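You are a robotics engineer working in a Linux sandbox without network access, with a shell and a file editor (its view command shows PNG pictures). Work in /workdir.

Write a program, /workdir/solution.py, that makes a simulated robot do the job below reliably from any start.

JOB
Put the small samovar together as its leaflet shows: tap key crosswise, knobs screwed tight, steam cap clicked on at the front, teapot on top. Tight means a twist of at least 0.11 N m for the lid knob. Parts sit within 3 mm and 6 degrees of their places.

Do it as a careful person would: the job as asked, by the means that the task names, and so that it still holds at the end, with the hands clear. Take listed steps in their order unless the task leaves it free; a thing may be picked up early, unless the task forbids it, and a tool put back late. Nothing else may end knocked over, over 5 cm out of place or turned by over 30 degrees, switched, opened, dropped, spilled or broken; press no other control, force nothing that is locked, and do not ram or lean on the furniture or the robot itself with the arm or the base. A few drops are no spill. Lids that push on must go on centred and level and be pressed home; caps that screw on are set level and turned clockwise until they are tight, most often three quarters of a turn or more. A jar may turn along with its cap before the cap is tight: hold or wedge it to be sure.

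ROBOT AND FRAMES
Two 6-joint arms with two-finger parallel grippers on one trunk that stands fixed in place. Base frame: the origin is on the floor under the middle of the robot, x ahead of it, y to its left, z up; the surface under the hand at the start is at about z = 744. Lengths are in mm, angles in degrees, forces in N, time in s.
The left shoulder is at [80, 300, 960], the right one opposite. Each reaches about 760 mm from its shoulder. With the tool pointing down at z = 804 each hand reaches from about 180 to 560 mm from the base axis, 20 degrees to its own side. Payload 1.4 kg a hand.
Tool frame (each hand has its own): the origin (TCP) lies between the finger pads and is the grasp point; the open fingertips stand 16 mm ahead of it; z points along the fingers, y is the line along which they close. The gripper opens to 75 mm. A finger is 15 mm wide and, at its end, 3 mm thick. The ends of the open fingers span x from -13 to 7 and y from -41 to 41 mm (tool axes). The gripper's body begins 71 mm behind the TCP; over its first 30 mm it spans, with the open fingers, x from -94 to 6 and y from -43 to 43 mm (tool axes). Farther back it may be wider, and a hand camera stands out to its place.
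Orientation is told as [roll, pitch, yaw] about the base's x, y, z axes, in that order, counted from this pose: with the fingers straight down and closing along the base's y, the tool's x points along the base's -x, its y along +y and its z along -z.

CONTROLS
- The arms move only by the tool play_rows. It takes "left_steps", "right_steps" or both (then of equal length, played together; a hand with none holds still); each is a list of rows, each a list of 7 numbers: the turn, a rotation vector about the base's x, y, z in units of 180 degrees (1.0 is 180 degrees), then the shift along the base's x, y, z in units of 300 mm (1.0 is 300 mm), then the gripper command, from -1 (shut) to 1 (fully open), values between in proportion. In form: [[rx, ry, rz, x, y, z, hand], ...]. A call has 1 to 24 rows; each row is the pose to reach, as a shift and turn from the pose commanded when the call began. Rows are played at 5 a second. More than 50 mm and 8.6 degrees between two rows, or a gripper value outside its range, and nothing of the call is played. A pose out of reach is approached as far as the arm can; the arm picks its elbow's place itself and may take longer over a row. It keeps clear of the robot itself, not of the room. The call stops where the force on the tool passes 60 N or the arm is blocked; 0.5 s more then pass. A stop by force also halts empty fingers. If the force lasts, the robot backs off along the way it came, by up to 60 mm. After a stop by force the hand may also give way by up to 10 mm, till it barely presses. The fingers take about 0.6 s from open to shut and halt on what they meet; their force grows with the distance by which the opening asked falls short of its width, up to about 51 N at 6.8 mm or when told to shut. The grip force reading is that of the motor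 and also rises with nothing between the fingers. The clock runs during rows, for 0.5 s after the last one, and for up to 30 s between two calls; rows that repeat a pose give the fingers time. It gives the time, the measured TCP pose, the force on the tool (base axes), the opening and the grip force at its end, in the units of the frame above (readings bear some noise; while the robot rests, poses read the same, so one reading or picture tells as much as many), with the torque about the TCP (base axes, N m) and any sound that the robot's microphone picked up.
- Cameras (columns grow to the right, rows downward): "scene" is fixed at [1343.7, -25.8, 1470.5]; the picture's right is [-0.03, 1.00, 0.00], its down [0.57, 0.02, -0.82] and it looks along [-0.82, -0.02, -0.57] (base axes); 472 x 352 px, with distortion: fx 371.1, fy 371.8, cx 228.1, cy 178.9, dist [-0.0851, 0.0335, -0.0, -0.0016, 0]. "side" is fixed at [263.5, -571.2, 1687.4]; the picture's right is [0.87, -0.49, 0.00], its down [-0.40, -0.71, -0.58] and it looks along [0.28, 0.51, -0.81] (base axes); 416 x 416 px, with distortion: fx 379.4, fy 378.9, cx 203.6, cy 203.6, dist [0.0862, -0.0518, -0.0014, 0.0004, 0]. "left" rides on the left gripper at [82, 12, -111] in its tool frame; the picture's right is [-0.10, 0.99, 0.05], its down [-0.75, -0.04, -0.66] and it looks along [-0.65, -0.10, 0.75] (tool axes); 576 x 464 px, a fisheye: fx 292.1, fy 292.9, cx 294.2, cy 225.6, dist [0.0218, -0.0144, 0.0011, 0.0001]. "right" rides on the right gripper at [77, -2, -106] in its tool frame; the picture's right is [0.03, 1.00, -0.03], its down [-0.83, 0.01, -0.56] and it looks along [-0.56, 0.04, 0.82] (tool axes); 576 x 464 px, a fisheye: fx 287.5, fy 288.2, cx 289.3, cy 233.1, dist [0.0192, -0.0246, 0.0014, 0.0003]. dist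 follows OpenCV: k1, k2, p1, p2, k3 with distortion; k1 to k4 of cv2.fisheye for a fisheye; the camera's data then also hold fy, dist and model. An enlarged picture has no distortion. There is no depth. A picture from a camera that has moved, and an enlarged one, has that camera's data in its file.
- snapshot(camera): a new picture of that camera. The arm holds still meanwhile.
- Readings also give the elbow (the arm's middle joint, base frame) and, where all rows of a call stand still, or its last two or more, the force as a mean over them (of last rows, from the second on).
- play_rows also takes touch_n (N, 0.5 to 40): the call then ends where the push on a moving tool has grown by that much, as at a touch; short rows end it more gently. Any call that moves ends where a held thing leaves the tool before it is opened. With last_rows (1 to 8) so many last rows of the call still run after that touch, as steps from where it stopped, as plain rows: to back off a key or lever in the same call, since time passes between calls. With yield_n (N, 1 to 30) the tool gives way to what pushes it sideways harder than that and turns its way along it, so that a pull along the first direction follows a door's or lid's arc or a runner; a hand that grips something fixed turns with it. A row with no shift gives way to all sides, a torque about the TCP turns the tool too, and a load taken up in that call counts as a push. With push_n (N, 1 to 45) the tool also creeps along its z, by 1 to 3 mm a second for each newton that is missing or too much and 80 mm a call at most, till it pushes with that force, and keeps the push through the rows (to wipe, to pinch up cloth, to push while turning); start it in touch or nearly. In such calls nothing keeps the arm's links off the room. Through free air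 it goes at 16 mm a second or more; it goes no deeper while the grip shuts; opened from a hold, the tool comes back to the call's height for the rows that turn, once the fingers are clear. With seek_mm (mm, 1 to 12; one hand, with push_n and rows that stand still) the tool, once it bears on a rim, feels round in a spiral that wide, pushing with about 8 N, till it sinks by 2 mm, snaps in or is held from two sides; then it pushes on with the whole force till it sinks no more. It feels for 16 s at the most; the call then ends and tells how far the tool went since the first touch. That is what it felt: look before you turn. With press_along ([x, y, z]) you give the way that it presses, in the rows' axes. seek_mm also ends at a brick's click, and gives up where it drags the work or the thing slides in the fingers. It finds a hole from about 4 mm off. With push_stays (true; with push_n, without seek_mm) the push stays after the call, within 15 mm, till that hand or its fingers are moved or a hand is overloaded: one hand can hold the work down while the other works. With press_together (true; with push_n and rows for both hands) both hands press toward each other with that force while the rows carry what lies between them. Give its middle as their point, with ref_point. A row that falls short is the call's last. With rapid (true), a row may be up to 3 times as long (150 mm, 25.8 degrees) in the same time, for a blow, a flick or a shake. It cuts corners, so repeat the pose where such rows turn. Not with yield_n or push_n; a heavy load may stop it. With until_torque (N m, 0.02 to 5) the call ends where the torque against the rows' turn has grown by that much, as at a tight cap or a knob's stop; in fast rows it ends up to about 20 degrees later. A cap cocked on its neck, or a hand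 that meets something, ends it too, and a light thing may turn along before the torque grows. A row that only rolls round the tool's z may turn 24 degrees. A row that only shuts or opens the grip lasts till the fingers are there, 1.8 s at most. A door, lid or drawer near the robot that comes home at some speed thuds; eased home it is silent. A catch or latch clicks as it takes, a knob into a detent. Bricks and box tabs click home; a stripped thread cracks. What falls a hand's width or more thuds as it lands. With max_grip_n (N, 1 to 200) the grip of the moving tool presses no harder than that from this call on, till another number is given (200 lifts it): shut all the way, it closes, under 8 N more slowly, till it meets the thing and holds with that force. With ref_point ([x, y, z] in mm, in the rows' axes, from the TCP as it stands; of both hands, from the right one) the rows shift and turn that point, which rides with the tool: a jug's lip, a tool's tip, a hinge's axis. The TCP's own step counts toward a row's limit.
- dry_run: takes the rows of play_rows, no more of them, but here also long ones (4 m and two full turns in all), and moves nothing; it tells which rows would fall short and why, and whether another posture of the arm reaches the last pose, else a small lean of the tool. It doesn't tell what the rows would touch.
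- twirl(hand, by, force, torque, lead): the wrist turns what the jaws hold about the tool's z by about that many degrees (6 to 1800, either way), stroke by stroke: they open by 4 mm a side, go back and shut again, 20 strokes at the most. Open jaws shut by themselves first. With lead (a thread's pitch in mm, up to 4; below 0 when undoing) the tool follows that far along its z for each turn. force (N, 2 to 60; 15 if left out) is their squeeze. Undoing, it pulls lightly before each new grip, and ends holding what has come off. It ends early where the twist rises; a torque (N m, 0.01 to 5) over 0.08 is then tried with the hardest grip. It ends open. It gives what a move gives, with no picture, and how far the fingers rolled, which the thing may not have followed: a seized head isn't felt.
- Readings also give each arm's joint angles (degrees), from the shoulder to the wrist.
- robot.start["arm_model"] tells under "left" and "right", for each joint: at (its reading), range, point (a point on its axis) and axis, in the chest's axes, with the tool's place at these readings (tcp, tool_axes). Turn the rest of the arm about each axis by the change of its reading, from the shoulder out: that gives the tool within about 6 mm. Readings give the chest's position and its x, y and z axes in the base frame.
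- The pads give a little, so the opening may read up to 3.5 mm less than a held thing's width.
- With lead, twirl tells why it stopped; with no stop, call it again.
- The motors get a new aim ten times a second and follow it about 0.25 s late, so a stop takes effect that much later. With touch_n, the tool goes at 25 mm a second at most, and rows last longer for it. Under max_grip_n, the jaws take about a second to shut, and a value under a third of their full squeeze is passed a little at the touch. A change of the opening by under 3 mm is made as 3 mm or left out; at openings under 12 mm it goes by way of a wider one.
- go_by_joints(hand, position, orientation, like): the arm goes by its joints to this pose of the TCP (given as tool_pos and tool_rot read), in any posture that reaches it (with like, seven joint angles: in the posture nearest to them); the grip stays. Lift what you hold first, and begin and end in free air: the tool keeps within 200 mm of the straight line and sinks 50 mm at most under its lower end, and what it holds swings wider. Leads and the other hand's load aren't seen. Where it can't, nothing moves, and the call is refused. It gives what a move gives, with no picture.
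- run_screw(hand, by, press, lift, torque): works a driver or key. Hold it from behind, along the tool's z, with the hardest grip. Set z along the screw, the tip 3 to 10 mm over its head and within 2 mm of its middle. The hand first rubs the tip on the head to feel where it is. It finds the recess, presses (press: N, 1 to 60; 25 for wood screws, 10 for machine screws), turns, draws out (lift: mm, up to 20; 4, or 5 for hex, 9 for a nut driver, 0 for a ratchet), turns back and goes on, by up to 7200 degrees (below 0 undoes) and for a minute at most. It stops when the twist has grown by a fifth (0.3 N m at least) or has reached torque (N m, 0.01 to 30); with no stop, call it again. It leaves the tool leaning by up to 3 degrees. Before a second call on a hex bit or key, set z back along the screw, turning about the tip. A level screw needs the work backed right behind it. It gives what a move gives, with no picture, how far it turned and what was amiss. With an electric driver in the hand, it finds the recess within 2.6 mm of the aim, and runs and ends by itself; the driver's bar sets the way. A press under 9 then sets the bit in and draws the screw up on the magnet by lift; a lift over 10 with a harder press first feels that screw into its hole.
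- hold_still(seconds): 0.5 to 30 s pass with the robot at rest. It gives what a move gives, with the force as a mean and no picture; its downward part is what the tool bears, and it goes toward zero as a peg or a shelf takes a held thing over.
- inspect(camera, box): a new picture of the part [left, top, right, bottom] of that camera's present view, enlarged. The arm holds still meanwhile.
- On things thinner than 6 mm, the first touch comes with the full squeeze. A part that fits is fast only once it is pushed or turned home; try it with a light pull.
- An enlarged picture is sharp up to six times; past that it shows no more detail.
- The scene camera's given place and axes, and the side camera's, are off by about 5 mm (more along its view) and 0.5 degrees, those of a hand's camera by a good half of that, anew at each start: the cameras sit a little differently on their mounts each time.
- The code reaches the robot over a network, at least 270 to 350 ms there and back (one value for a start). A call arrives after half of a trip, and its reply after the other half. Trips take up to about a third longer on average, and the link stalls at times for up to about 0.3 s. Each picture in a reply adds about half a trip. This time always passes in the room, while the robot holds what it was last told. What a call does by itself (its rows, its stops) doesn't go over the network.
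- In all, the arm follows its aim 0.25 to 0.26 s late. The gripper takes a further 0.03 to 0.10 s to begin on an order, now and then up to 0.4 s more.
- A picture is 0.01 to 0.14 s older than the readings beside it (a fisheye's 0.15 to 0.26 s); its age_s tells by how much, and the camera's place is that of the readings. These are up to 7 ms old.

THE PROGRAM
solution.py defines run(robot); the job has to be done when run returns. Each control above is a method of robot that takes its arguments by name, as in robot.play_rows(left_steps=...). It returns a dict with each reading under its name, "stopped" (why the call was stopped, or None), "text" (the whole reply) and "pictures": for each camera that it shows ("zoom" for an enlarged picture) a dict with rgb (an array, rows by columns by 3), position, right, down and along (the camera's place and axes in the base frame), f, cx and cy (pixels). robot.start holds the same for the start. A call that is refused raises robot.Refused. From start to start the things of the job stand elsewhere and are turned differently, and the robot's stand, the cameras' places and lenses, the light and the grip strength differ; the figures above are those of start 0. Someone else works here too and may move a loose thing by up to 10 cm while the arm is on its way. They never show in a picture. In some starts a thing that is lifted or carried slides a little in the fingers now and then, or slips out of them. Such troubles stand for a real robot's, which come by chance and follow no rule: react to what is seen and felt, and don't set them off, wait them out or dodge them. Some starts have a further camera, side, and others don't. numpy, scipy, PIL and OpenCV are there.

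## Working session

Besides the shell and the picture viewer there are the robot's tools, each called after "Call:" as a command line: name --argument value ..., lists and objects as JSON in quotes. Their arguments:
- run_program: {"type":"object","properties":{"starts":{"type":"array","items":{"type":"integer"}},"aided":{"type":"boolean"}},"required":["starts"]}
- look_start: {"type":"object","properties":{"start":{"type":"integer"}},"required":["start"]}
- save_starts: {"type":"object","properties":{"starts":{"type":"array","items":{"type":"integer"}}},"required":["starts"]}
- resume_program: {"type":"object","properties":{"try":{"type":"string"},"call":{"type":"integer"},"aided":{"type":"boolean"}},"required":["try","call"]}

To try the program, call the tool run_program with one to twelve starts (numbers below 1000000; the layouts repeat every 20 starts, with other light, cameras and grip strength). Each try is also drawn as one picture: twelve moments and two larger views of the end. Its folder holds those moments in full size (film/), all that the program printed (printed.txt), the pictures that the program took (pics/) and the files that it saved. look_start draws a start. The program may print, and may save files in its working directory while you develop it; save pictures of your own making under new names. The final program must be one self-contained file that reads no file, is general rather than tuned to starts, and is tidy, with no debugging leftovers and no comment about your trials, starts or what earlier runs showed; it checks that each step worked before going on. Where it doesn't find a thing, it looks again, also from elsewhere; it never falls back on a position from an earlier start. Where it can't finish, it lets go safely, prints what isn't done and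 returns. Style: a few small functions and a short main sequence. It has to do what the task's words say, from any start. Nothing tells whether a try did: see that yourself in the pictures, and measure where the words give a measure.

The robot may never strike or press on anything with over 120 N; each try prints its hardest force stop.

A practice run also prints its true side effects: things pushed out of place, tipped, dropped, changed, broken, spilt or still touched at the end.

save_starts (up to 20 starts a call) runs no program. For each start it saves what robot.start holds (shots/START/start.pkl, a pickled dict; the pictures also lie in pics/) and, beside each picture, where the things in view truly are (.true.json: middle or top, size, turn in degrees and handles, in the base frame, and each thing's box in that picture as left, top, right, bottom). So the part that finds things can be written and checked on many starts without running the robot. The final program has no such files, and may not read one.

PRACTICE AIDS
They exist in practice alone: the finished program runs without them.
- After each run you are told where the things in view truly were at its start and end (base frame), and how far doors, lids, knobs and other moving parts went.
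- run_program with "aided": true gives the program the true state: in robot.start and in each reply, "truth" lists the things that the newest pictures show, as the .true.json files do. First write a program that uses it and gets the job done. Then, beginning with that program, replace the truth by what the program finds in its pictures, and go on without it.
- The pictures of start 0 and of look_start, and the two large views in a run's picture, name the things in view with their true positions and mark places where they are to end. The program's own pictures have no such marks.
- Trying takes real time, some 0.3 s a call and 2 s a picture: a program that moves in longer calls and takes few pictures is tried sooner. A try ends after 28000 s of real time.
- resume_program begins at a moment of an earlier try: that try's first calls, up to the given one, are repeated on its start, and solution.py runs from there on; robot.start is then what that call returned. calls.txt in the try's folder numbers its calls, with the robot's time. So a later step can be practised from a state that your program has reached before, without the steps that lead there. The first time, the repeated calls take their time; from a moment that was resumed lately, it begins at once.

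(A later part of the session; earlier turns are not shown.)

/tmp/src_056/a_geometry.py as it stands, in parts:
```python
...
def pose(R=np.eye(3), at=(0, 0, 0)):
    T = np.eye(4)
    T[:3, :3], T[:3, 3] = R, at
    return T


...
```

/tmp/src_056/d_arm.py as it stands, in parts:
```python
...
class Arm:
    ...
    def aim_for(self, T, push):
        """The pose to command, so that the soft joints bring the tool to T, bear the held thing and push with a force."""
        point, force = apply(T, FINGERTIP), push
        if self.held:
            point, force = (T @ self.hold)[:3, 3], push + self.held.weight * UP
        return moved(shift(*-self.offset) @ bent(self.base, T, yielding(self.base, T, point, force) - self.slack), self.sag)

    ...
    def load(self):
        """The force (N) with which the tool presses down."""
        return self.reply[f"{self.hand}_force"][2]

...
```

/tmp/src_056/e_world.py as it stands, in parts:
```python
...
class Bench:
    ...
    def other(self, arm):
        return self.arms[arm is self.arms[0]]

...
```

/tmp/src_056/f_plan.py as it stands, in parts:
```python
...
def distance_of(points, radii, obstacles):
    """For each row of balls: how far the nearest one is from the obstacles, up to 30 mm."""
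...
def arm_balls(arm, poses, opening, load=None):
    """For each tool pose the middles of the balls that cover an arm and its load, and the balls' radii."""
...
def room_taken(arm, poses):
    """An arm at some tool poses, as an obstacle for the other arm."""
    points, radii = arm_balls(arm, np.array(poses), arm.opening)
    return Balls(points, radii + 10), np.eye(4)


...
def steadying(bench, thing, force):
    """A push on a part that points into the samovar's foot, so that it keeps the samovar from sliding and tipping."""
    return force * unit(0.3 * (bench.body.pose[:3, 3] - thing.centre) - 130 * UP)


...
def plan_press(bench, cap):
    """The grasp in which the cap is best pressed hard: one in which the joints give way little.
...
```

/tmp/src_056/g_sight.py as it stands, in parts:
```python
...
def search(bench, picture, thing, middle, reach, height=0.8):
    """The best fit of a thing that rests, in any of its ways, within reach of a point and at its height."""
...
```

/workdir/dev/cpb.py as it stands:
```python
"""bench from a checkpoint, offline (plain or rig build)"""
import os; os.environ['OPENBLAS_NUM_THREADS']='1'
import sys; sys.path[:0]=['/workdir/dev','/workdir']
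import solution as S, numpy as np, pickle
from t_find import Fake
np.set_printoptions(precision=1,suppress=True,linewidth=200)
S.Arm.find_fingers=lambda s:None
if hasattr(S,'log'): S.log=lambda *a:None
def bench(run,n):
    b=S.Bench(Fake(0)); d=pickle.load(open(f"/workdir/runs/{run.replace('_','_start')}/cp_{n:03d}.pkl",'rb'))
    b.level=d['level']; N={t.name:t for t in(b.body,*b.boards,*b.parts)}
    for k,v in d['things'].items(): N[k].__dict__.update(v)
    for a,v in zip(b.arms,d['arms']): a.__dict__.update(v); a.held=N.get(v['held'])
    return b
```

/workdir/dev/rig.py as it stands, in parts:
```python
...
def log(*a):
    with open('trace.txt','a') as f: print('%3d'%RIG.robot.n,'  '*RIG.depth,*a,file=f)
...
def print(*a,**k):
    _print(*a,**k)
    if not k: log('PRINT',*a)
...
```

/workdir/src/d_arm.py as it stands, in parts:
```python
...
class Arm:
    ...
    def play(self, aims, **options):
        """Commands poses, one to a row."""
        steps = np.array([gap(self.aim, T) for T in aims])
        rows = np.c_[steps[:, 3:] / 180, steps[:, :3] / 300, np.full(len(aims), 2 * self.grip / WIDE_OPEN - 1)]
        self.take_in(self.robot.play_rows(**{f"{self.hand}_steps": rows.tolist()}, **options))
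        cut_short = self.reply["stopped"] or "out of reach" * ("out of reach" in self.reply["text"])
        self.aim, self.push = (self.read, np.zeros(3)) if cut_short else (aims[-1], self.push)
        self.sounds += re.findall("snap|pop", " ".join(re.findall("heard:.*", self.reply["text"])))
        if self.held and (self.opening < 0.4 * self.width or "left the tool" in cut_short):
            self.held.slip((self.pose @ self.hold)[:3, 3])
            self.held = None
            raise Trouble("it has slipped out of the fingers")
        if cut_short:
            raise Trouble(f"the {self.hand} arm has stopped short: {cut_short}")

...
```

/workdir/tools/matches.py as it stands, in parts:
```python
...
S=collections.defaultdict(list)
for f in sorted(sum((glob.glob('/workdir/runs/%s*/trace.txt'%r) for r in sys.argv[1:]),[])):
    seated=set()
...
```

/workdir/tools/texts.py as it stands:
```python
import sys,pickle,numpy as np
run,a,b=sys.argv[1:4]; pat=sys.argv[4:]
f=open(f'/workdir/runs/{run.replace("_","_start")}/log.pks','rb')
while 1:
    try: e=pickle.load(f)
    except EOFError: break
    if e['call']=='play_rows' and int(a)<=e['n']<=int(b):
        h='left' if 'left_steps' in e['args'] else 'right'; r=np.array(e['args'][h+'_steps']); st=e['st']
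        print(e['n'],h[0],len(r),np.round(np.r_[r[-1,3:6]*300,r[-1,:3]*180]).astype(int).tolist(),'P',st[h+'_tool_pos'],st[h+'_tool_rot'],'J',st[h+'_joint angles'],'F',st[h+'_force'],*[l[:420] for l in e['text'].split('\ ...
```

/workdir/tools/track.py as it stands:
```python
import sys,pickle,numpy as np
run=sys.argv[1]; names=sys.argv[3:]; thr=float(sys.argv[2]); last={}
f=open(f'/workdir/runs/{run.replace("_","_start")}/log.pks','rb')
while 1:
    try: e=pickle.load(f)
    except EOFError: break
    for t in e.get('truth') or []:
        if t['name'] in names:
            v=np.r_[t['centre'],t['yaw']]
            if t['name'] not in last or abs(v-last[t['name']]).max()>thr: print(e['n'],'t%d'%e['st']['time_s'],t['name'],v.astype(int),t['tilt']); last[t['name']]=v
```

View /tmp/o.jpg

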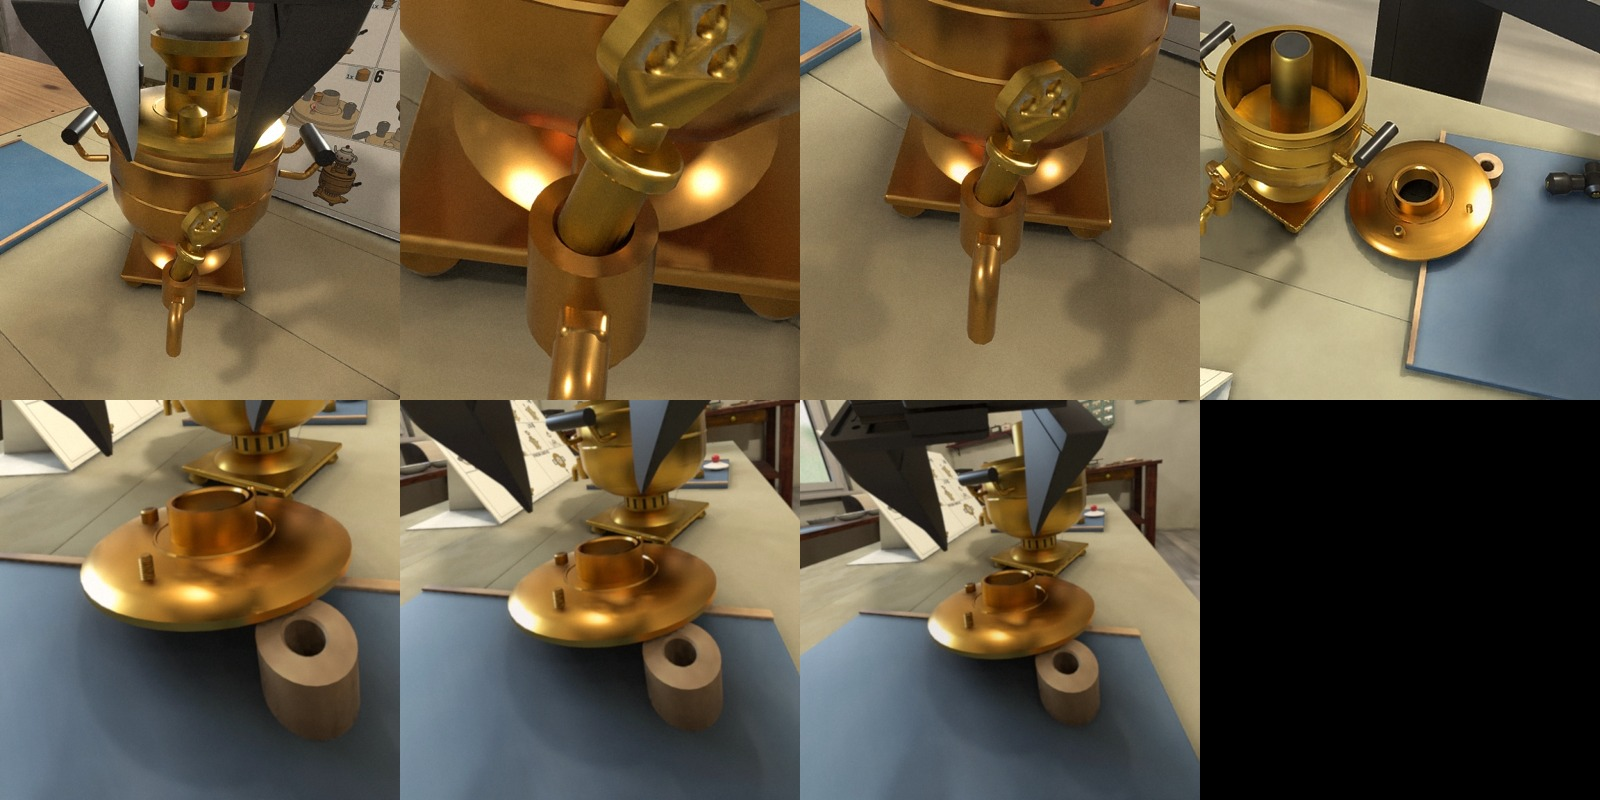

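```bash
cd /workdir && python tools/texts.py 057_141 143 158 | sed 's/ J \[[^]]*\]//' | cut -c1-170; python tools/track.py 057_141 0.5 "small samovar lid" | awk '$1>=140 && $1<=175'; python - <<'E'
import pickle
f=open('/workdir/runs/057_start141/log.pks','rb')
while 1:
    try: e=pickle.load(f)
    except EOFError: break
    if e['call']=='play_rows' and 145<=e['n']<=169: print(e['n'],e['st']['left_opening'],e['st']['left_grip_force'],e['st']['left_moment'],[l for l in e['text'].split('\n') if 'reach' in l or 'heard' in l])
E
```

```text
143 l 15 [0, 0, -4, 0, 0, 0] P [444.6, 27.9, 953.1] [0.3, -22.5, -19.6] F [-4.3, 3.4, -3.3]
144 l 15 [0, 0, -4, 0, 0, 0] P [444.2, 27.7, 948.3] [0.3, -22.6, -19.6] F [-1.1, 0.1, -2.2]
145 l 15 [0, 0, -4, 0, 0, 0] P [444.8, 27.2, 944.4] [0.2, -22.7, -19.5] F [-0.9, 1.8, -2.9]
146 l 15 [0, 0, -4, 0, 0, 0] P [444.5, 27.3, 939.7] [0.2, -22.5, -19.7] F [2.4, -1.5, -0.9]
147 l 15 [0, 0, -4, 0, 0, 0] P [444.7, 28.2, 934.6] [0.3, -22.5, -19.6] F [0.5, -1.9, -2.1]
148 l 15 [0, 0, -5, 0, 0, 0] P [444.8, 27.5, 931.3] [0.2, -22.6, -19.6] F [-3.0, 2.1, -2.7]
149 l 15 [0, 0, -5, 0, 0, 0] P [445.6, 27.1, 931.3] [0.2, -23.0, -19.7] F [-0.7, 0.2, -0.4]
150 l 14 [5, -2, -6, 0, 1, 0] P [446.7, 27.0, 928.4] [0.5, -22.0, -20.0] F [-9.2, 4.1, -1.9]
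151 l 24 [-9, 5, 1, 1, 1, 0] P [444.1, 28.5, 928.4] [0.6, -22.2, -19.6] F [0.7, -0.1, -0.5]
152 l 16 [4, -3, 3, -1, -2, 0] P [446.0, 27.0, 928.7] [0.3, -23.4, -19.6] F [1.0, -0.1, 0.4]
153 l 15 [5, -2, -7, 0, 1, 0] P [447.3, 26.8, 928.5] [0.4, -22.1, -19.9] F [4.5, -6.4, 4.5]
154 l 24 [-9, 5, 1, 1, 1, 0] P [446.6, 25.9, 932.5] [0.4, -23.7, -19.6] F [-0.9, 0.6, -0.9] stops so far: 1, the hardest at 60 N stopped in row 19 (left hand): the force 
155 l 10 [2, -1, 76, -1, -1, 0] P [446.1, 26.2, 1000.7] [0.2, -24.0, -19.6] F [-8.9, 6.5, -7.0] stops so far: 1, the hardest at 60 N
156 l 18 [-222, 607, 69, 3, -3, 82] P [225.8, 628.0, 1069.7] [1.8, -27.3, 61.3] F [-2.1, -3.5, -5.6] stops so far: 1, the hardest at 60 N
157 l 15 [1, -1, -1, 0, 0, 0] P [225.4, 626.9, 1069.0] [1.5, -26.9, 61.5] F [-4.3, -5.7, -7.3] stops so far: 1, the hardest at 60 N
158 r 15 [1, 1, 1, 0, 0, 1] P [218.9, -637.0, 1074.9] [-2.2, -28.9, -61.3] F [0.0, -0.3, 0.4] stops so far: 1, the hardest at 60 N
140 t363 small samovar lid [447  34 936  88] 0
141 t367 small samovar lid [446  34 931  88] 0
142 t371 small samovar lid [447  34 926  88] 0
143 t375 small samovar lid [447  34 922  88] 0
144 t379 small samovar lid [446  34 917  88] 0
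145 t382 small samovar lid [447  34 913  88] 0
146 t386 small samovar lid [447  34 908  88] 0
147 t390 small samovar lid [446  34 903  88] 0
148 t394 small samovar lid [447  34 900  88] 0
149 t398 small samovar lid [448  34 900  88] 0
150 t401 small samovar lid [448  33 900  91] 0
151 t407 small samovar lid [445  35 900  94] 0
152 t411 small samovar lid [447  34 900  93] 0
153 t415 small samovar lid [447  33 900  91] 0
154 t419 small samovar lid [447  34 904  94] 2
155 t422 small samovar lid [446  33 971  94] 1
156 t426 small samovar lid [ 234  622 1038  171] 3
157 t430 small samovar lid [ 233  620 1038  172] 2
158 t434 small samovar lid [ 233  621 1038  172] 3
169 t456 small samovar lid [412 163 767  95] 12
145 47.2 26.0 [-0.03, -0.01, 0.03] []
146 47.2 26.0 [0.0, 0.0, -0.02] []
147 47.2 26.0 [0.02, 0.0, 0.02] []
148 47.2 26.0 [-0.07, -0.02, 0.03] []
149 47.2 26.3 [-0.08, -0.16, -0.02] []
150 47.6 29.3 [-0.06, -0.13, 0.07] []
151 48.0 30.7 [0.06, -0.12, 0.04] []
152 47.6 29.5 [0.07, 0.03, 0.01] []
153 47.6 29.2 [0.31, -0.05, 0.14] []
154 48.0 30.6 [-0.02, -0.07, -0.01] []
155 48.0 30.0 [-0.04, -0.06, 0.05] []
156 47.2 26.2 [0.01, -0.02, -0.04] []
157 47.2 26.5 [0.11, -0.04, -0.02] []
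158 47.2 25.7 [0.05, 0.0, -0.03] []
169 0.0 7.5 [0.0, 0.02, -0.08] ['heard: thud']
```

```bash
cd /workdir && cat src/c_vision.py
```

```text
# ---------------------------------------------------------------- pictures

class Lens:
    """A camera's data: turns points in the camera's axes into pixels."""

    def __init__(self, data):
        u, _, v = np.linalg.svd(np.array([data["right"], data["down"], data["along"]], float).T)
        self.pose = pose(u @ v, data["position"])
        self.focal = np.array([data["f"], data.get("fy", data["f"])])
        self.middle = np.array([data["cx"], data["cy"]])
        self.size = np.array(data["rgb"].shape[1::-1])
        self.model, self.dist = data.get("model"), data.get("dist")

    def pixels(self, points):
        if self.model == "fisheye":
            r = norm(points[..., :2], axis=-1, keepdims=True) + 1e-9
            angle = np.arctan2(r, points[..., 2:])
            flat = points[..., :2] / r * angle * np.polyval([*self.dist[3::-1], 1], np.minimum(angle, 1.5) ** 2)
        else:
            flat = points[..., :2] / np.maximum(points[..., 2:], 1e-3)
            if self.model == "radial":
                r2 = np.minimum((flat ** 2).sum(-1, keepdims=True), 1)
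                flat = flat * (1 + self.dist[0] * r2 + self.dist[1] * r2 ** 2)
        return flat * self.focal + self.middle


class Picture(Lens):
    """An enlarged picture. Its pose is the camera's in the frame in which things are fitted."""

    def __init__(self, data):
        super().__init__(data)
        self.rgb = data["rgb"]
        self.blockers, self.riders = [], 0
        self._fields = {}

    def project(self, points):
        return self.pixels(apply(inv(self.pose), points))

    def move(self, change):
        """Moves the camera, and with it the first blockers, which ride on its hand."""
        self.pose = change @ self.pose
        self.blockers = [(shape, change @ T if k < self.riders else T) for k, (shape, T) in enumerate(self.blockers)]

    def rays(self, pixels):
        flat = (np.asarray(pixels, float) - self.middle) / self.focal
        return unit(np.concatenate([flat, np.ones_like(flat[..., :1])], -1)) @ self.pose[:3, :3].T

    def scale(self, point):
        """Pixels to the millimetre at a point."""
        return self.focal[0] / max(apply(inv(self.pose), point)[2], 1)

    @cached_property
    def brightness(self):
        return np.median(self.rgb.max(2)) + 1

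    @cached_property
    def tones(self):
        return 20 * np.sqrt(self.rgb.astype(np.float32) + 12)

    @cached_property
    def smooth(self):
        return cv2.GaussianBlur(self.tones, (0, 0), 0.9)

    def field(self, step):
        """How clear an edge is at each pixel and which way it runs, as a doubled angle, in a picture step times smaller."""
        if step not in self._fields:
            small = cv2.GaussianBlur(self.tones, (0, 0), 0.5 + 0.6 * step)[::step, ::step]
            gx, gy = cv2.Sobel(small, -1, 1, 0) / 8, cv2.Sobel(small, -1, 0, 1) / 8
            xx, yy, xy = (cv2.GaussianBlur((a * b).sum(2), (0, 0), 0.6) for a, b in ((gx, gx), (gy, gy), (gx, gy)))
            around = cv2.dilate(xx + yy, np.ones((5, 5), np.uint8))
            self._fields[step] = np.dstack([xx - yy, 2 * xy]) / (0.6 * (xx + yy) + 0.4 * around + 12)[..., None]
        return self._fields[step]


def outline(picture, shape, T, count=300):
    """About count evenly spread points on the lines of a shape that show in a picture, and the lines' directions."""
    eye = apply(inv(T), picture.pose[:3, 3])
    e = shape.edges
    view = eye - (e[:, :3] + e[:, 3:6]) / 2
    faces = ((e[:, 6:9] * view).sum(1) > 0).astype(int) + ((e[:, 9:12] * view).sum(1) > 0)
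    rows = np.flatnonzero(np.where(faces == 2, e[:, 13], (faces == 1) * e[:, 12]))
    ends = picture.project(apply(T, e[rows, :6].reshape(-1, 2, 3)))
    length = norm(np.diff(np.clip(ends, -20, picture.size + 20), axis=1)[:, 0], axis=1)
    length *= ((ends.max(1) > 0) & (ends.min(1) < picture.size)).all(1)
    total = np.cumsum(length)
    if not len(total) or total[-1] < 10:
        return np.zeros((0, 3)), np.zeros((0, 3))
    marks = np.arange(0.5, total[-1], max(total[-1] / count / 1.5, 2.0))
    k = np.searchsorted(total, marks)
    a, b = e[rows[k], :3], e[rows[k], 3:6]
    points = b + (a - b) * ((total[k] - marks) / length[k])[:, None]
    pixels = picture.project(apply(T, points))
    keep = ((pixels > 3) & (pixels < picture.size - 4)).all(1)
    for other, place in [(shape, T), *picture.blockers]:
        if keep.any():
            keep[keep] = ~other.hides(apply(inv(place) @ T, points[keep]), apply(inv(place), picture.pose[:3, 3]))
    return points[keep], unit(b - a)[keep]


def normals(picture, T, points, ways):
    """Where outline points lie in a picture, and the outline's normals there."""
    pixels = picture.project(apply(T, points))
    along = unit(picture.project(apply(T, points + 0.1 * ways)) - pixels)
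    return pixels, along[:, ::-1] * [1, -1]


def edges_across(picture, pixels, across, reach):
    """The offsets along each normal, and at each offset how clear an edge peaks there and just where."""
    offsets = np.arange(-reach - 2, reach + 3)
    grid = (pixels[:, None] + offsets[:, None] * across[:, None]).astype(np.float32)
    along = (across[:, None, ::-1] * [1, -1]).astype(np.float32)
    strips = [cv2.remap(picture.smooth, grid + s * along, None, cv2.INTER_LINEAR, borderMode=cv2.BORDER_REPLICATE)
              for s in (-2, 0, 2)]
    strip = sum(strips) / 3
    slope = norm(strip[:, 2:] - strip[:, :-2], axis=2) / 2
    sideways = norm(strips[2] - strips[0], axis=2)[:, 2:-2] / 4
    before, peak, after = slope[:, :-2], slope[:, 1:-1], slope[:, 2:]
    clear = peak ** 2 / (peak ** 2 + 6 + 6 * sideways ** 2) * ((peak >= before) & (peak > after) & (peak > 1))
    return offsets[2:-2] + 0.5 * (after - before) / np.maximum(2 * peak - before - after, 1e-3) * (clear > 0), clear


def slopes(picture, T, points, pixels, across):
    """By how many pixels each part of a step would move the outline points along their normals."""
    world = apply(T, points)
    slope = np.stack([((picture.project(world + 0.01 * e) - pixels) * across).sum(1) / 0.01 for e in np.eye(3)], 1)
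    return np.c_[slope, np.radians(np.cross(world - T[:3, 3], slope))]


def trust_in(clear, off, width):
    return clear / (1 + (off / width) ** 2) ** 2


def pull(picture, T, points, ways, width):
    """For each outline point: how far off its likeliest edge lies, how far to trust that, and how a step would move it."""
    pixels, across = normals(picture, T, points, ways)
    offsets, clear = edges_across(picture, pixels, across, int(2.5 * width) + 1)
    likely = trust_in(clear, offsets, width)
    best = np.arange(len(points)), likely.argmax(1)
    return offsets[best], likely[best], slopes(picture, T, points, pixels, across)


class Fit:
    """A fitted pose, how well the outline matches (0 to 1), how many points it has and how closely they fix the pose."""

    def __init__(self, T, match=0.0, points=0, information=np.zeros((6, 6))):
        self.pose, self.match, self.points, self.information = T, match, points, information


def firmness(spread):
    return np.diag(1 / np.square(spread)) if np.ndim(spread) == 1 else np.linalg.inv(spread)


def explore(pictures, shape, T, prior, spread, scatter):
    """The best of many quick fits that begin at poses round T, with outlines scattered by about so many pixels."""
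    reach, stiffness, tables = int(6 * scatter) + 4, firmness(spread), []
    for picture in pictures:
        points, ways = outline(picture, shape, T, 320 // len(pictures))
        if len(points) > 5:
            pixels, across = normals(picture, T, points, ways)
            tables.append((*edges_across(picture, pixels, across, reach), slopes(picture, T, points, pixels, across)))
    if not tables:
        return T
    offsets, clear, slope = map(np.concatenate, zip(*tables))
    each, grid, squares = np.arange(len(slope)), np.arange(-reach, reach + 1), slope[:, :, None] * slope[:, None]
    steps = np.random.default_rng(0).multivariate_normal(np.zeros(6), np.linalg.inv(squares.mean(0) / scatter ** 2 + stiffness), 120)
    steps *= np.linspace(0, 1, len(steps))[:, None] ** 0.3
    for width in np.geomspace(0.7 * scatter + 0.6, 1.3, 3):
        likeliest = (clear[:, None] * np.float32(trust_in(1, grid - grid[:, None], width))).argmax(2)
        for _ in range(3):
            at = steps @ slope.T
            edge = each, likeliest[each, np.clip(np.round(at).astype(int) + reach, 0, 2 * reach)]
            off, strain = offsets[edge] - at, gap(T, prior) - steps
            trust = trust_in(clear[edge], off, width)
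            weight = trust / (2.5 * width) ** 2
            steps += np.linalg.solve(np.tensordot(weight, squares, 1) + stiffness, ((weight * off) @ slope + strain @ stiffness)[..., None])[..., 0]
    return moved(T, steps[(trust.mean(1) - 0.003 * (strain @ stiffness * strain).sum(1)).argmax()])


def refine(pictures, shape, T, prior, spread, widths=(4, 2.5, 1.5, 1.0), count=300):
    """Moves a pose till the shape's outline lies on the pictures' edges; spread tells how far prior may be off."""
    stiffness = firmness(spread)
    for width in widths:
        lines = [(p, *outline(p, shape, T, count)) for p in pictures]
        lines = [line for line in lines if len(line[1]) > 5]
        if not lines:
            return Fit(T)
        for _ in range(4):
            off, trust, slope = map(np.concatenate, zip(*(pull(p, T, points, ways, width) for p, points, ways in lines)))
            weighted = slope.T * trust / (2.5 * width) ** 2
            information = weighted @ slope
            T = moved(T, np.linalg.solve(information + stiffness, weighted @ off + stiffness @ gap(T, prior)))
    return Fit(T, trust.mean(), len(trust), information)


def slide(picture, shape, T, reach, grain):
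    """Slides a shape's outline over a picture by up to reach mm, in steps of about grain mm.

    Gives the score of every shift, and a function that tells which pixel the shape's centre has after a shift.
    """
    centre = apply(T, shape.centre)
    step = int(np.clip(round(grain * picture.scale(centre)), 1, 8))
    r = int(np.clip(reach * picture.scale(centre), step, picture.size.max()) / step)
    points, ways = outline(picture, shape, T, 110)
    scores = np.zeros((2 * r + 1, 2 * r + 1), np.float32)
    if len(points) > 12:
        pixels, across = normals(picture, T, points, ways)
        field = picture.field(step)
        first, second = (np.pad(field[..., k], r + 1) for k in (0, 1))
        for (u, v), (x, y) in zip(np.round(pixels / step).astype(int) + 1, across.astype(np.float32)):
            window = slice(v, v + 2 * r + 1), slice(u, u + 2 * r + 1)
            scores += first[window] * (x * x - y * y) + second[window] * (2 * x * y)
        scores /= len(points) + 8
    return scores, picture.project(centre) + step * (np.moveaxis(np.indices(scores.shape)[::-1], 0, -1) - r)


def peaks(scores, count):
    """The places of the highest local maxima."""
    rows, columns = np.nonzero((scores >= cv2.dilate(scores, np.ones((5, 5), np.uint8))) & (scores > 0))
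    order = np.argsort(-scores[rows, columns])[:count]
    return list(zip(rows[order], columns[order]))


def best_turn(picture, shape, T, turns):
    """Turns a pose about its own axis, within a range, till the shape's marks lie on the picture's edges."""
    def score(turn):
        points, ways = outline(picture, shape.marks, T @ spin(turn), 70)
        return pull(picture, T @ spin(turn), points, ways, 2.5)[1].sum() / (len(points) + 10) if len(points) else 0

    def merit(U):
        points, ways = outline(picture, shape.marks, U, 3000)
        favour = 1.25 if abs(gap(T, U)[5]) < 6 else 1
        return favour * (pull(picture, U, points, ways, 1.0)[1] - 0.15).sum() if len(points) else 0

    step = np.clip(np.degrees(4 / picture.scale(T[:3, 3]) / shape.radius), 0.8, 3)
    angles = np.arange(-turns, turns, step)
    tops = [T @ spin(angles[k]) for _, k in peaks(np.array([[score(a) for a in angles]], np.float32), 10 if turns > 30 else 4)]
    return max([refine([picture], shape, U, U, [2, 2, 2, 1, 1, 2], (2, 1.2)).pose for U in [T] + tops], key=merit)


def candidates(picture, shape, guesses, reach, level):
    """Poses near the guessed ones at which the outline may lie, each with its guess, the likeliest first.

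    With level, they keep the guesses' heights; else their distances from the camera.
    """
    found, eye = [], picture.pose[:3, 3]
    for T in guesses:
        scores, pixels = slide(picture, shape, T, reach, shape.radius / 40)
        line = apply(T, shape.centre) - eye
        for place in peaks(scores, 3):
            ray = picture.rays(pixels[place])
            turn = swing(line, ray)
            change = shift(*(ray * line[2] / ray[2] - line)) if level else pose(turn, eye - turn @ eye)
            found.append((scores[place], change @ T, change @ T if level else T))
    found.sort(key=lambda f: -f[0])
    return [(start, guess) for score, start, guess in found if score > 0.5 * found[0][0]]


def locate(pictures, shape, starts, spread, turns=0, merit=lambda fit: fit.match * fit.points / (fit.points + 10)):
    """The best fit of a shape from some candidates; spread gives how far a guess may be off."""
    fits = [(refine(pictures[:1], shape.core if turns > 30 else shape, start, guess, spread(guess), (5, 3, 2), 160), guess)
            for start, guess in starts]
    if not fits:
        return Fit(np.eye(4))
    best, guess = max(fits, key=lambda f: merit(f[0]))
    scatter = np.clip(0.02 * shape.radius * pictures[0].scale(best.pose[:3, 3]), 1.5, 5)
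    T = rough = explore(pictures[:1], shape.core if turns > 30 else shape, best.pose, guess, spread(guess), scatter)
    if shape.marks and turns:
        T = best_turn(pictures[0], shape, rough, turns)
        guess = guess @ spin(gap(rough, T)[5])
    T = explore(pictures, shape, T, guess, spread(guess), max(scatter / 2, 1.5))
    return refine(pictures, shape, T, guess, spread(guess), (1.5, 1.0), 400)


def fit_near(picture, shape, guesses, reach, spread, turns=0, grain=0.05):
    """The best fit of a shape within reach of any guessed pose; grain is the share by which its distance is varied."""
    line = apply(guesses[0], shape.centre) - picture.pose[:3, 3]
    count = int(0.7 * reach / (grain * norm(line)))
    guesses = [shift(*(grain * k * line)) @ T for T in guesses for k in range(-count, count + 1)]
    starts = candidates(picture, shape.core if turns > 30 else shape, guesses, reach, level=False)
    return locate([picture], shape, starts[:6], lambda _: spread, turns)


def enlarge(robot, camera, lens, point, radius):
    """An enlarged picture of a ball, whose middle is given in the camera's axes."""
    sideways = unit(np.cross([0, 1, 0], point))
    rim = lens.pixels(point + radius * np.array([sideways, -sideways, *np.outer([1, -1], unit(np.cross(point, sideways)))]))
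    half = np.clip((rim.max(0) - rim.min(0)) / 2, lens.size.min() / 14, lens.size.min() * 0.4)
    middle = np.clip((rim.max(0) + rim.min(0)) / 2, half, lens.size - half)
    corners = np.round(np.r_[middle - half, middle + half]).astype(int).tolist()
    return Picture(robot.inspect(camera=camera, box=corners)["pictures"]["zoom"])
```

```bash
cd /workdir && cat > dev/t_tmp.py <<'E'
from cpb import *
import glob,re
for d in sorted(glob.glob('/workdir/runs/05[47]_start*')):
    run=d.split('/')[-1].replace('_start','_'); tr=open(d+'/trace.txt').read().split('\n')
    ns=[int(l.split()[0]) for l in tr if 'steam cap steadied' in l]
    if not ns: continue
    b=bench(run,ns[0]); m=S.plan_press(b,b.cap); a=m.arm; o=b.other(a); tool=b.cap.pose@m.grasp; way=S.steadying(b,b.cap,1)
    F=[l for l in tr if l[:3].strip().isdigit() and ns[0]<int(l.split()[0])<ns[0]+30 and 'play' in l and ' g0 ' in l]
    top=max(float(re.search(r'F \[\S+ \S+ (\S+)\]',l).group(1)) for l in F) if F else 0
    # motor frames
    aims=np.array([a.aim_for(tool,f*way) for f in (0,10,15,20,25,30,35,40,45)])
    oa=o.aim; a.offset=np.zeros(3); o.offset=np.zeros(3)
    p,r=S.arm_balls(a,aims,18); ob=S.room_taken(o,[oa])
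    print(run,a.hand[0],m.lean,'top %.0f'%top,S.distance_of(p,r,[ob])+10,'OOR' if any('out of reach' in l for l in tr) else '')
E
python dev/t_tmp.py
```

```text
054_112 r 15 top 5 [40.  40.  40.  40.  40.  40.  39.3 38.4 39.6] 
054_113 l 35 top 32 [ 6.8  6.  11.5 21.  29.3 40.  40.  40.  40. ] 
054_114 r 5 top 10 [19.6 17.2 18.7 14.3 10.8  9.4  4.4 -1.4 -8.5] 
054_115 r 25 top 14 [ 9.5  7.1 10.2  8.6 -3.3 -8.8 -6.4 -5.3 -1.8] 
054_116 l 25 top 9 [40.  40.  40.  40.  40.  40.  40.  40.  37.9] 
054_117 r 15 top 10 [40.  40.  40.  40.  40.  40.  40.  40.  39.4] 
054_118 l 25 top 21 [40.  40.  40.  40.  40.  40.  40.  40.  37.4] 
054_119 r 20 top 13 [31.8 28.1 31.7 36.5 35.9 33.1 33.  39.1 40. ] 
054_120 r 30 top 14 [  1.3  -4.8   1.8 -11.7 -20.9 -15.5 -11.2  -4.9   4.9] 
054_121 l 20 top 15 [40.  40.  40.  38.3 29.4 29.5 36.6 40.  40. ] 
054_122 r 25 top 35 [ 5.3 -1.6  1.8  3.9  6.9  1.3 -1.7  1.4  2.9] 
054_123 l 25 top 22 [ 7.4  4.5  8.   7.9 10.1  7.4  4.5  6.3  7.5] 
057_125 r 20 top 20 [  7.9  -7.3  -7.3 -10.6 -12.3 -13.4 -23.5 -26.9 -19.4] OOR
057_130 l 30 top 21 [18.7 14.8 20.5 27.2 38.1 40.  40.  40.  40. ] 
057_132 r 15 top 21 [40. 40. 40. 40. 40. 40. 40. 40. 40.] 
057_136 l 25 top 9 [40.  40.  40.  40.  39.1 39.6 40.  40.  40. ] 
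057_137 r 15 top 26 [40.  40.  40.  40.  40.  40.  40.  35.3 32.5] 
057_138 l 20 top 17 [40. 40. 40. 40. 40. 40. 40. 40. 40.] 
057_139 r 20 top 13 [30.7 28.3 29.4 35.  35.6 34.  35.2 36.2 40. ] 
057_140 r 30 top 16 [  1.6  -4.6   2.2 -13.4 -23.3 -18.  -13.9  -7.5   2.3] OOR
057_142 r 25 top 12 [40.  34.5 35.1 36.7 32.8 31.9 38.5 40.  40. ] 
057_143 l 15 top 35 [13.  15.2 19.5 16.2  7.4  1.9  0.6  3.5 10.2] 
```

```bash
cd /workdir && python - <<'E'
import pickle,glob,re,collections
for p in sorted(glob.glob('runs/0[3-5]*_start*/log.pks')):
    if 'out of reach' not in open(p.replace('log.pks','trace.txt')).read(): continue
    f=open(p,'rb'); k=0
    while 1:
        try: e=pickle.load(f)
        except Exception: break
        if e['call']=='play_rows':
            L=[l for l in e['text'].split('\n') if 'out of reach' in l]
            if L and k<2: k+=1; print(p[5:-8],e['n'],len(list(e['args'].values())[0]),L[0][55:230])
E
python - <<'E'
import pickle
f=open('/workdir/runs/057_start142/log.pks','rb')
while 1:
    try: e=pickle.load(f)
    except EOFError: break
    if e['call']=='play_rows' and 520<=e['n']<=526: s=e['st']; print(e['n'],s['left_tool_pos'],s['left_force'],s['left_opening'],s['right_tool_pos'],s['right_tool_rot'],s['right_opening'],[l for l in e['text'].split('\n') if 'heard' in l])
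E
python tools/track.py 057_141 0.5 "small samovar lid" | awk '$1>=127 && $1<=140'; python tools/texts.py 057_141 129 140 | cut -c1-70
```

```text
032_start62 296 17 n: row 4 (row 4: the arm is stretched; short by 8.0 mm and 3.0 degrees)
032_start62 300 6 n: row 5 (row 5: the arm is stretched; short by 8.0 mm and 0.0 degrees)
032_start64 466 17 an: row 16 (row 16: the arm would meet the robot's body; short by 8.0 mm and 3.0 degrees)
032_start64 467 5 an: row 2 (row 2: the arm would meet the robot's body; short by 5.0 mm and 1.0 degrees)
032_start66 244 15 n: row 2 (row 2: the arm would meet the robot's body; short by 12.0 mm and 1.0 degrees)
032_start70 792 24 an: row 11 (row 11: the arm can't take that pose from this posture; short by 12.0 mm and 2.0 degrees)
032_start70 793 6 an: row 2 (row 2: the arm can't take that pose from this posture; short by 10.0 mm and 0.0 degrees)
032_start74 434 19 an: row 4 (row 4: the arm would meet the robot's body; short by 7.0 mm and 1.0 degrees)
032_start74 453 19 an: row 4 (row 4: the arm would meet the robot's body; short by 8.0 mm and 1.0 degrees)
032_start78 644 24 an: row 9 (row 9: joint 4 at its end (1 is at the shoulder); short by 13.0 mm and 2.0 degrees)
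032_start78 645 6 an: row 2 (row 2: joint 4 at its end (1 is at the shoulder); short by 9.0 mm and 0.0 degrees)
033_start61 381 24 n: row 3 (row 3: joint 4 at its end (1 is at the shoulder); short by 8.0 mm and 2.0 degrees)
033_start61 382 6 n: row 3 (row 3: joint 4 at its end (1 is at the shoulder); short by 10.0 mm and 0.0 degrees)
033_start62 364 24 an: row 7 (row 7: joint 4 at its end (1 is at the shoulder); short by 8.0 mm and 1.0 degrees)
033_start62 365 6 an: row 2 (row 2: joint 4 at its end (1 is at the shoulder); short by 9.0 mm and 0.0 degrees)
033_start80 65 5 n: row 5 (row 5: the arm can't take that pose from this posture; short by 11.0 mm and 2.0 degrees)
033_start80 66 6 n: row 2 (row 2: the arm can't take that pose from this posture; short by 10.0 mm and 0.0 degrees)
033_start85 812 24 an: row 10 (row 10: joint 4 at its end (1 is at the shoulder); short by 15.0 mm and 2.0 degrees)
033_start85 813 6 an: row 2 (row 2: joint 4 at its end (1 is at the shoulder); short by 7.0 mm and 0.0 degrees)
033_start88 902 24 an: row 11 (row 11: joint 4 at its end (1 is at the shoulder); short by 14.0 mm and 2.0 degrees)
033_start88 903 6 an: row 2 (row 2: joint 4 at its end (1 is at the shoulder); short by 10.0 mm and 0.0 degrees)
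033_start92 822 24 an: row 7 (row 7: joint 4 at its end (1 is at the shoulder); short by 7.0 mm and 1.0 degrees)
033_start92 823 6 an: row 2 (row 2: joint 4 at its end (1 is at the shoulder); short by 9.0 mm and 0.0 degrees)
033_start93 538 24 n: row 9 (row 9: joint 4 at its end (1 is at the shoulder); short by 17.0 mm and 2.0 degrees)
033_start93 539 6 n: row 2 (row 2: joint 4 at its end (1 is at the shoulder); short by 10.0 mm and 0.0 degrees)
037_start65 145 24 an: row 9 (row 9: joint 4 at its end (1 is at the shoulder); short by 9.0 mm and 1.0 degrees)
037_start65 146 6 an: row 2 (row 2: joint 4 at its end (1 is at the shoulder); short by 8.0 mm and 0.0 degrees)
037_start89 53 7 n: row 2 (row 2: the arm can't take that pose from this posture; short by 10.0 mm and 2.0 degrees)
037_start89 54 5 n: row 2 (row 2: the arm can't take that pose from this posture; short by 10.0 mm and 0.0 degrees)
049_start101 142 24 n: row 11 (row 11: joint 4 at its end (1 is at the shoulder); short by 6.0 mm and 1.0 degrees)
520 [554.4, -96.3, 880.3] [1.2, -0.7, 1.0] 49.9 [545.8, -228.5, 921.8] [-1.7, -43.9, 5.0] 21.9 []
521 [554.4, -96.3, 880.3] [0.4, -1.1, 1.3] 49.9 [544.9, -226.9, 922.0] [-2.0, -43.9, -0.3] 21.9 []
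522 [554.4, -96.3, 880.3] [1.9, -1.1, 0.8] 49.9 [542.2, -224.1, 922.2] [-2.2, -43.7, -5.6] 21.8 []
523 [557.4, -94.9, 879.5] [0.4, -0.1, 0.4] 49.9 [544.4, -220.4, 922.8] [-2.7, -44.1, -9.8] 22.1 []
524 [557.4, -94.9, 879.5] [-0.2, -0.8, -0.3] 49.9 [544.6, -219.7, 923.0] [-3.0, -44.1, -11.0] 21.9 []
525 [557.4, -94.9, 879.5] [-1.5, 0.5, 1.2] 49.9 [544.8, -217.0, 924.1] [-3.0, -44.2, -10.5] 21.9 []
526 [557.4, -94.9, 879.5] [-1.1, 1.0, 0.3] 49.9 [545.1, -217.1, 923.7] [-2.9, -44.3, -10.5] 37.0 []
127 t331 small samovar lid [514 345 791  98] 1
128 t336 small samovar lid [444  31 978  87] 1
129 t336 small samovar lid [444  32 978  87] 1
132 t342 small samovar lid [447  33 959  88] 1
136 t348 small samovar lid [447  33 954  88] 0
137 t352 small samovar lid [446  34 949  88] 0
138 t356 small samovar lid [446  33 945  88] 0
139 t360 small samovar lid [447  34 940  88] 0
140 t363 small samovar lid [447  34 936  88] 0
132 l 19 [3, 1, -22, 0, 0, 0] P [444.5, 27.2, 983.9] [0.3, -22.6, -19.
136 l 15 [0, 0, 0, 0, 0, 0] P [444.8, 27.4, 985.0] [0.4, -22.6, -19.7]
137 l 15 [0, 0, -4, 0, 0, 0] P [444.0, 28.0, 979.8] [0.4, -22.5, -19.7
138 l 15 [0, 0, -4, 0, 0, 0] P [444.2, 27.7, 976.3] [0.4, -22.6, -19.6
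139 l 15 [0, 0, -4, 0, 0, 0] P [444.5, 27.4, 971.5] [0.3, -22.7, -19.6
140 l 15 [0, 0, -4, 0, 0, 0] P [444.6, 27.6, 966.8] [0.3, -22.6, -19.6Traceback (most recent call last):
  File "<stdin>", line 3, in <module>
FileNotFoundError: [Errno 2] No such file or directory: 'runs/050_start101/trace.txt'
```

```bash
cd /workdir && cat dev/ed.py && sed -n 1,45p src/a_geometry.py && python tools/fits.py x0.8 057_124:527 && grep -n "POT\b\|^LID\|^CROWN\|^KEY\|^BODY" src/b_models.py | cut -c1-200
```

```text
def sub(p,a,b):
    p='/workdir/'+p; s=open(p).read(); assert a in s,(p,a[:60]); open(p,'w').write(s.replace(a,b))
def between(p,a,b,new):
    p='/workdir/'+p; s=open(p).read(); i=s.index(a); j=s.index(b,i+1) if b else len(s); open(p,'w').write(s[:i]+new+s[j:])
"""Puts the small samovar together in the order of its leaflet.

Every part is a simple solid model. Its outline is fitted to enlarged pictures of the hands' cameras, which tells where
the part lies from the fingers, whatever the motors read. Lengths are in mm, angles in degrees, poses are 4 x 4 matrices.
"""
import contextlib
import copy
import heapq
import itertools
import re
from functools import cached_property, lru_cache, partial, reduce

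import cv2
import numpy as np
from scipy.spatial import ConvexHull
from scipy.spatial.transform import Rotation

UP = np.array([0.0, 0.0, 1.0])
HANDS = ("left", "right")
norm = np.linalg.norm


class Trouble(Exception):
    """A step has not worked."""


class OutOfReach(Trouble):
    """No hand can do a step where things stand now."""


# ---------------------------------------------------------------- poses

def rot(vector):
    return Rotation.from_rotvec(np.radians(vector)).as_matrix()


def rotvec(R):
    return np.degrees(Rotation.from_matrix(R[:3, :3]).as_rotvec())


def pose(R=np.eye(3), at=(0, 0, 0)):
    T = np.eye(4)
    T[:3, :3], T[:3, 3] = R, at
    return T

15:BODY = Shape(
28:KEY = Shape(
32:LID = Shape(
40:CROWN = Shape(Lathe([(21.4, 0), (24.7, 0), (24.7, 16), (36.1, 28.8), (36.1, 37.95), (32.5, 37.95), (30.45, 35.85), (30.45, 31, 0),
42:POT = Shape(
```

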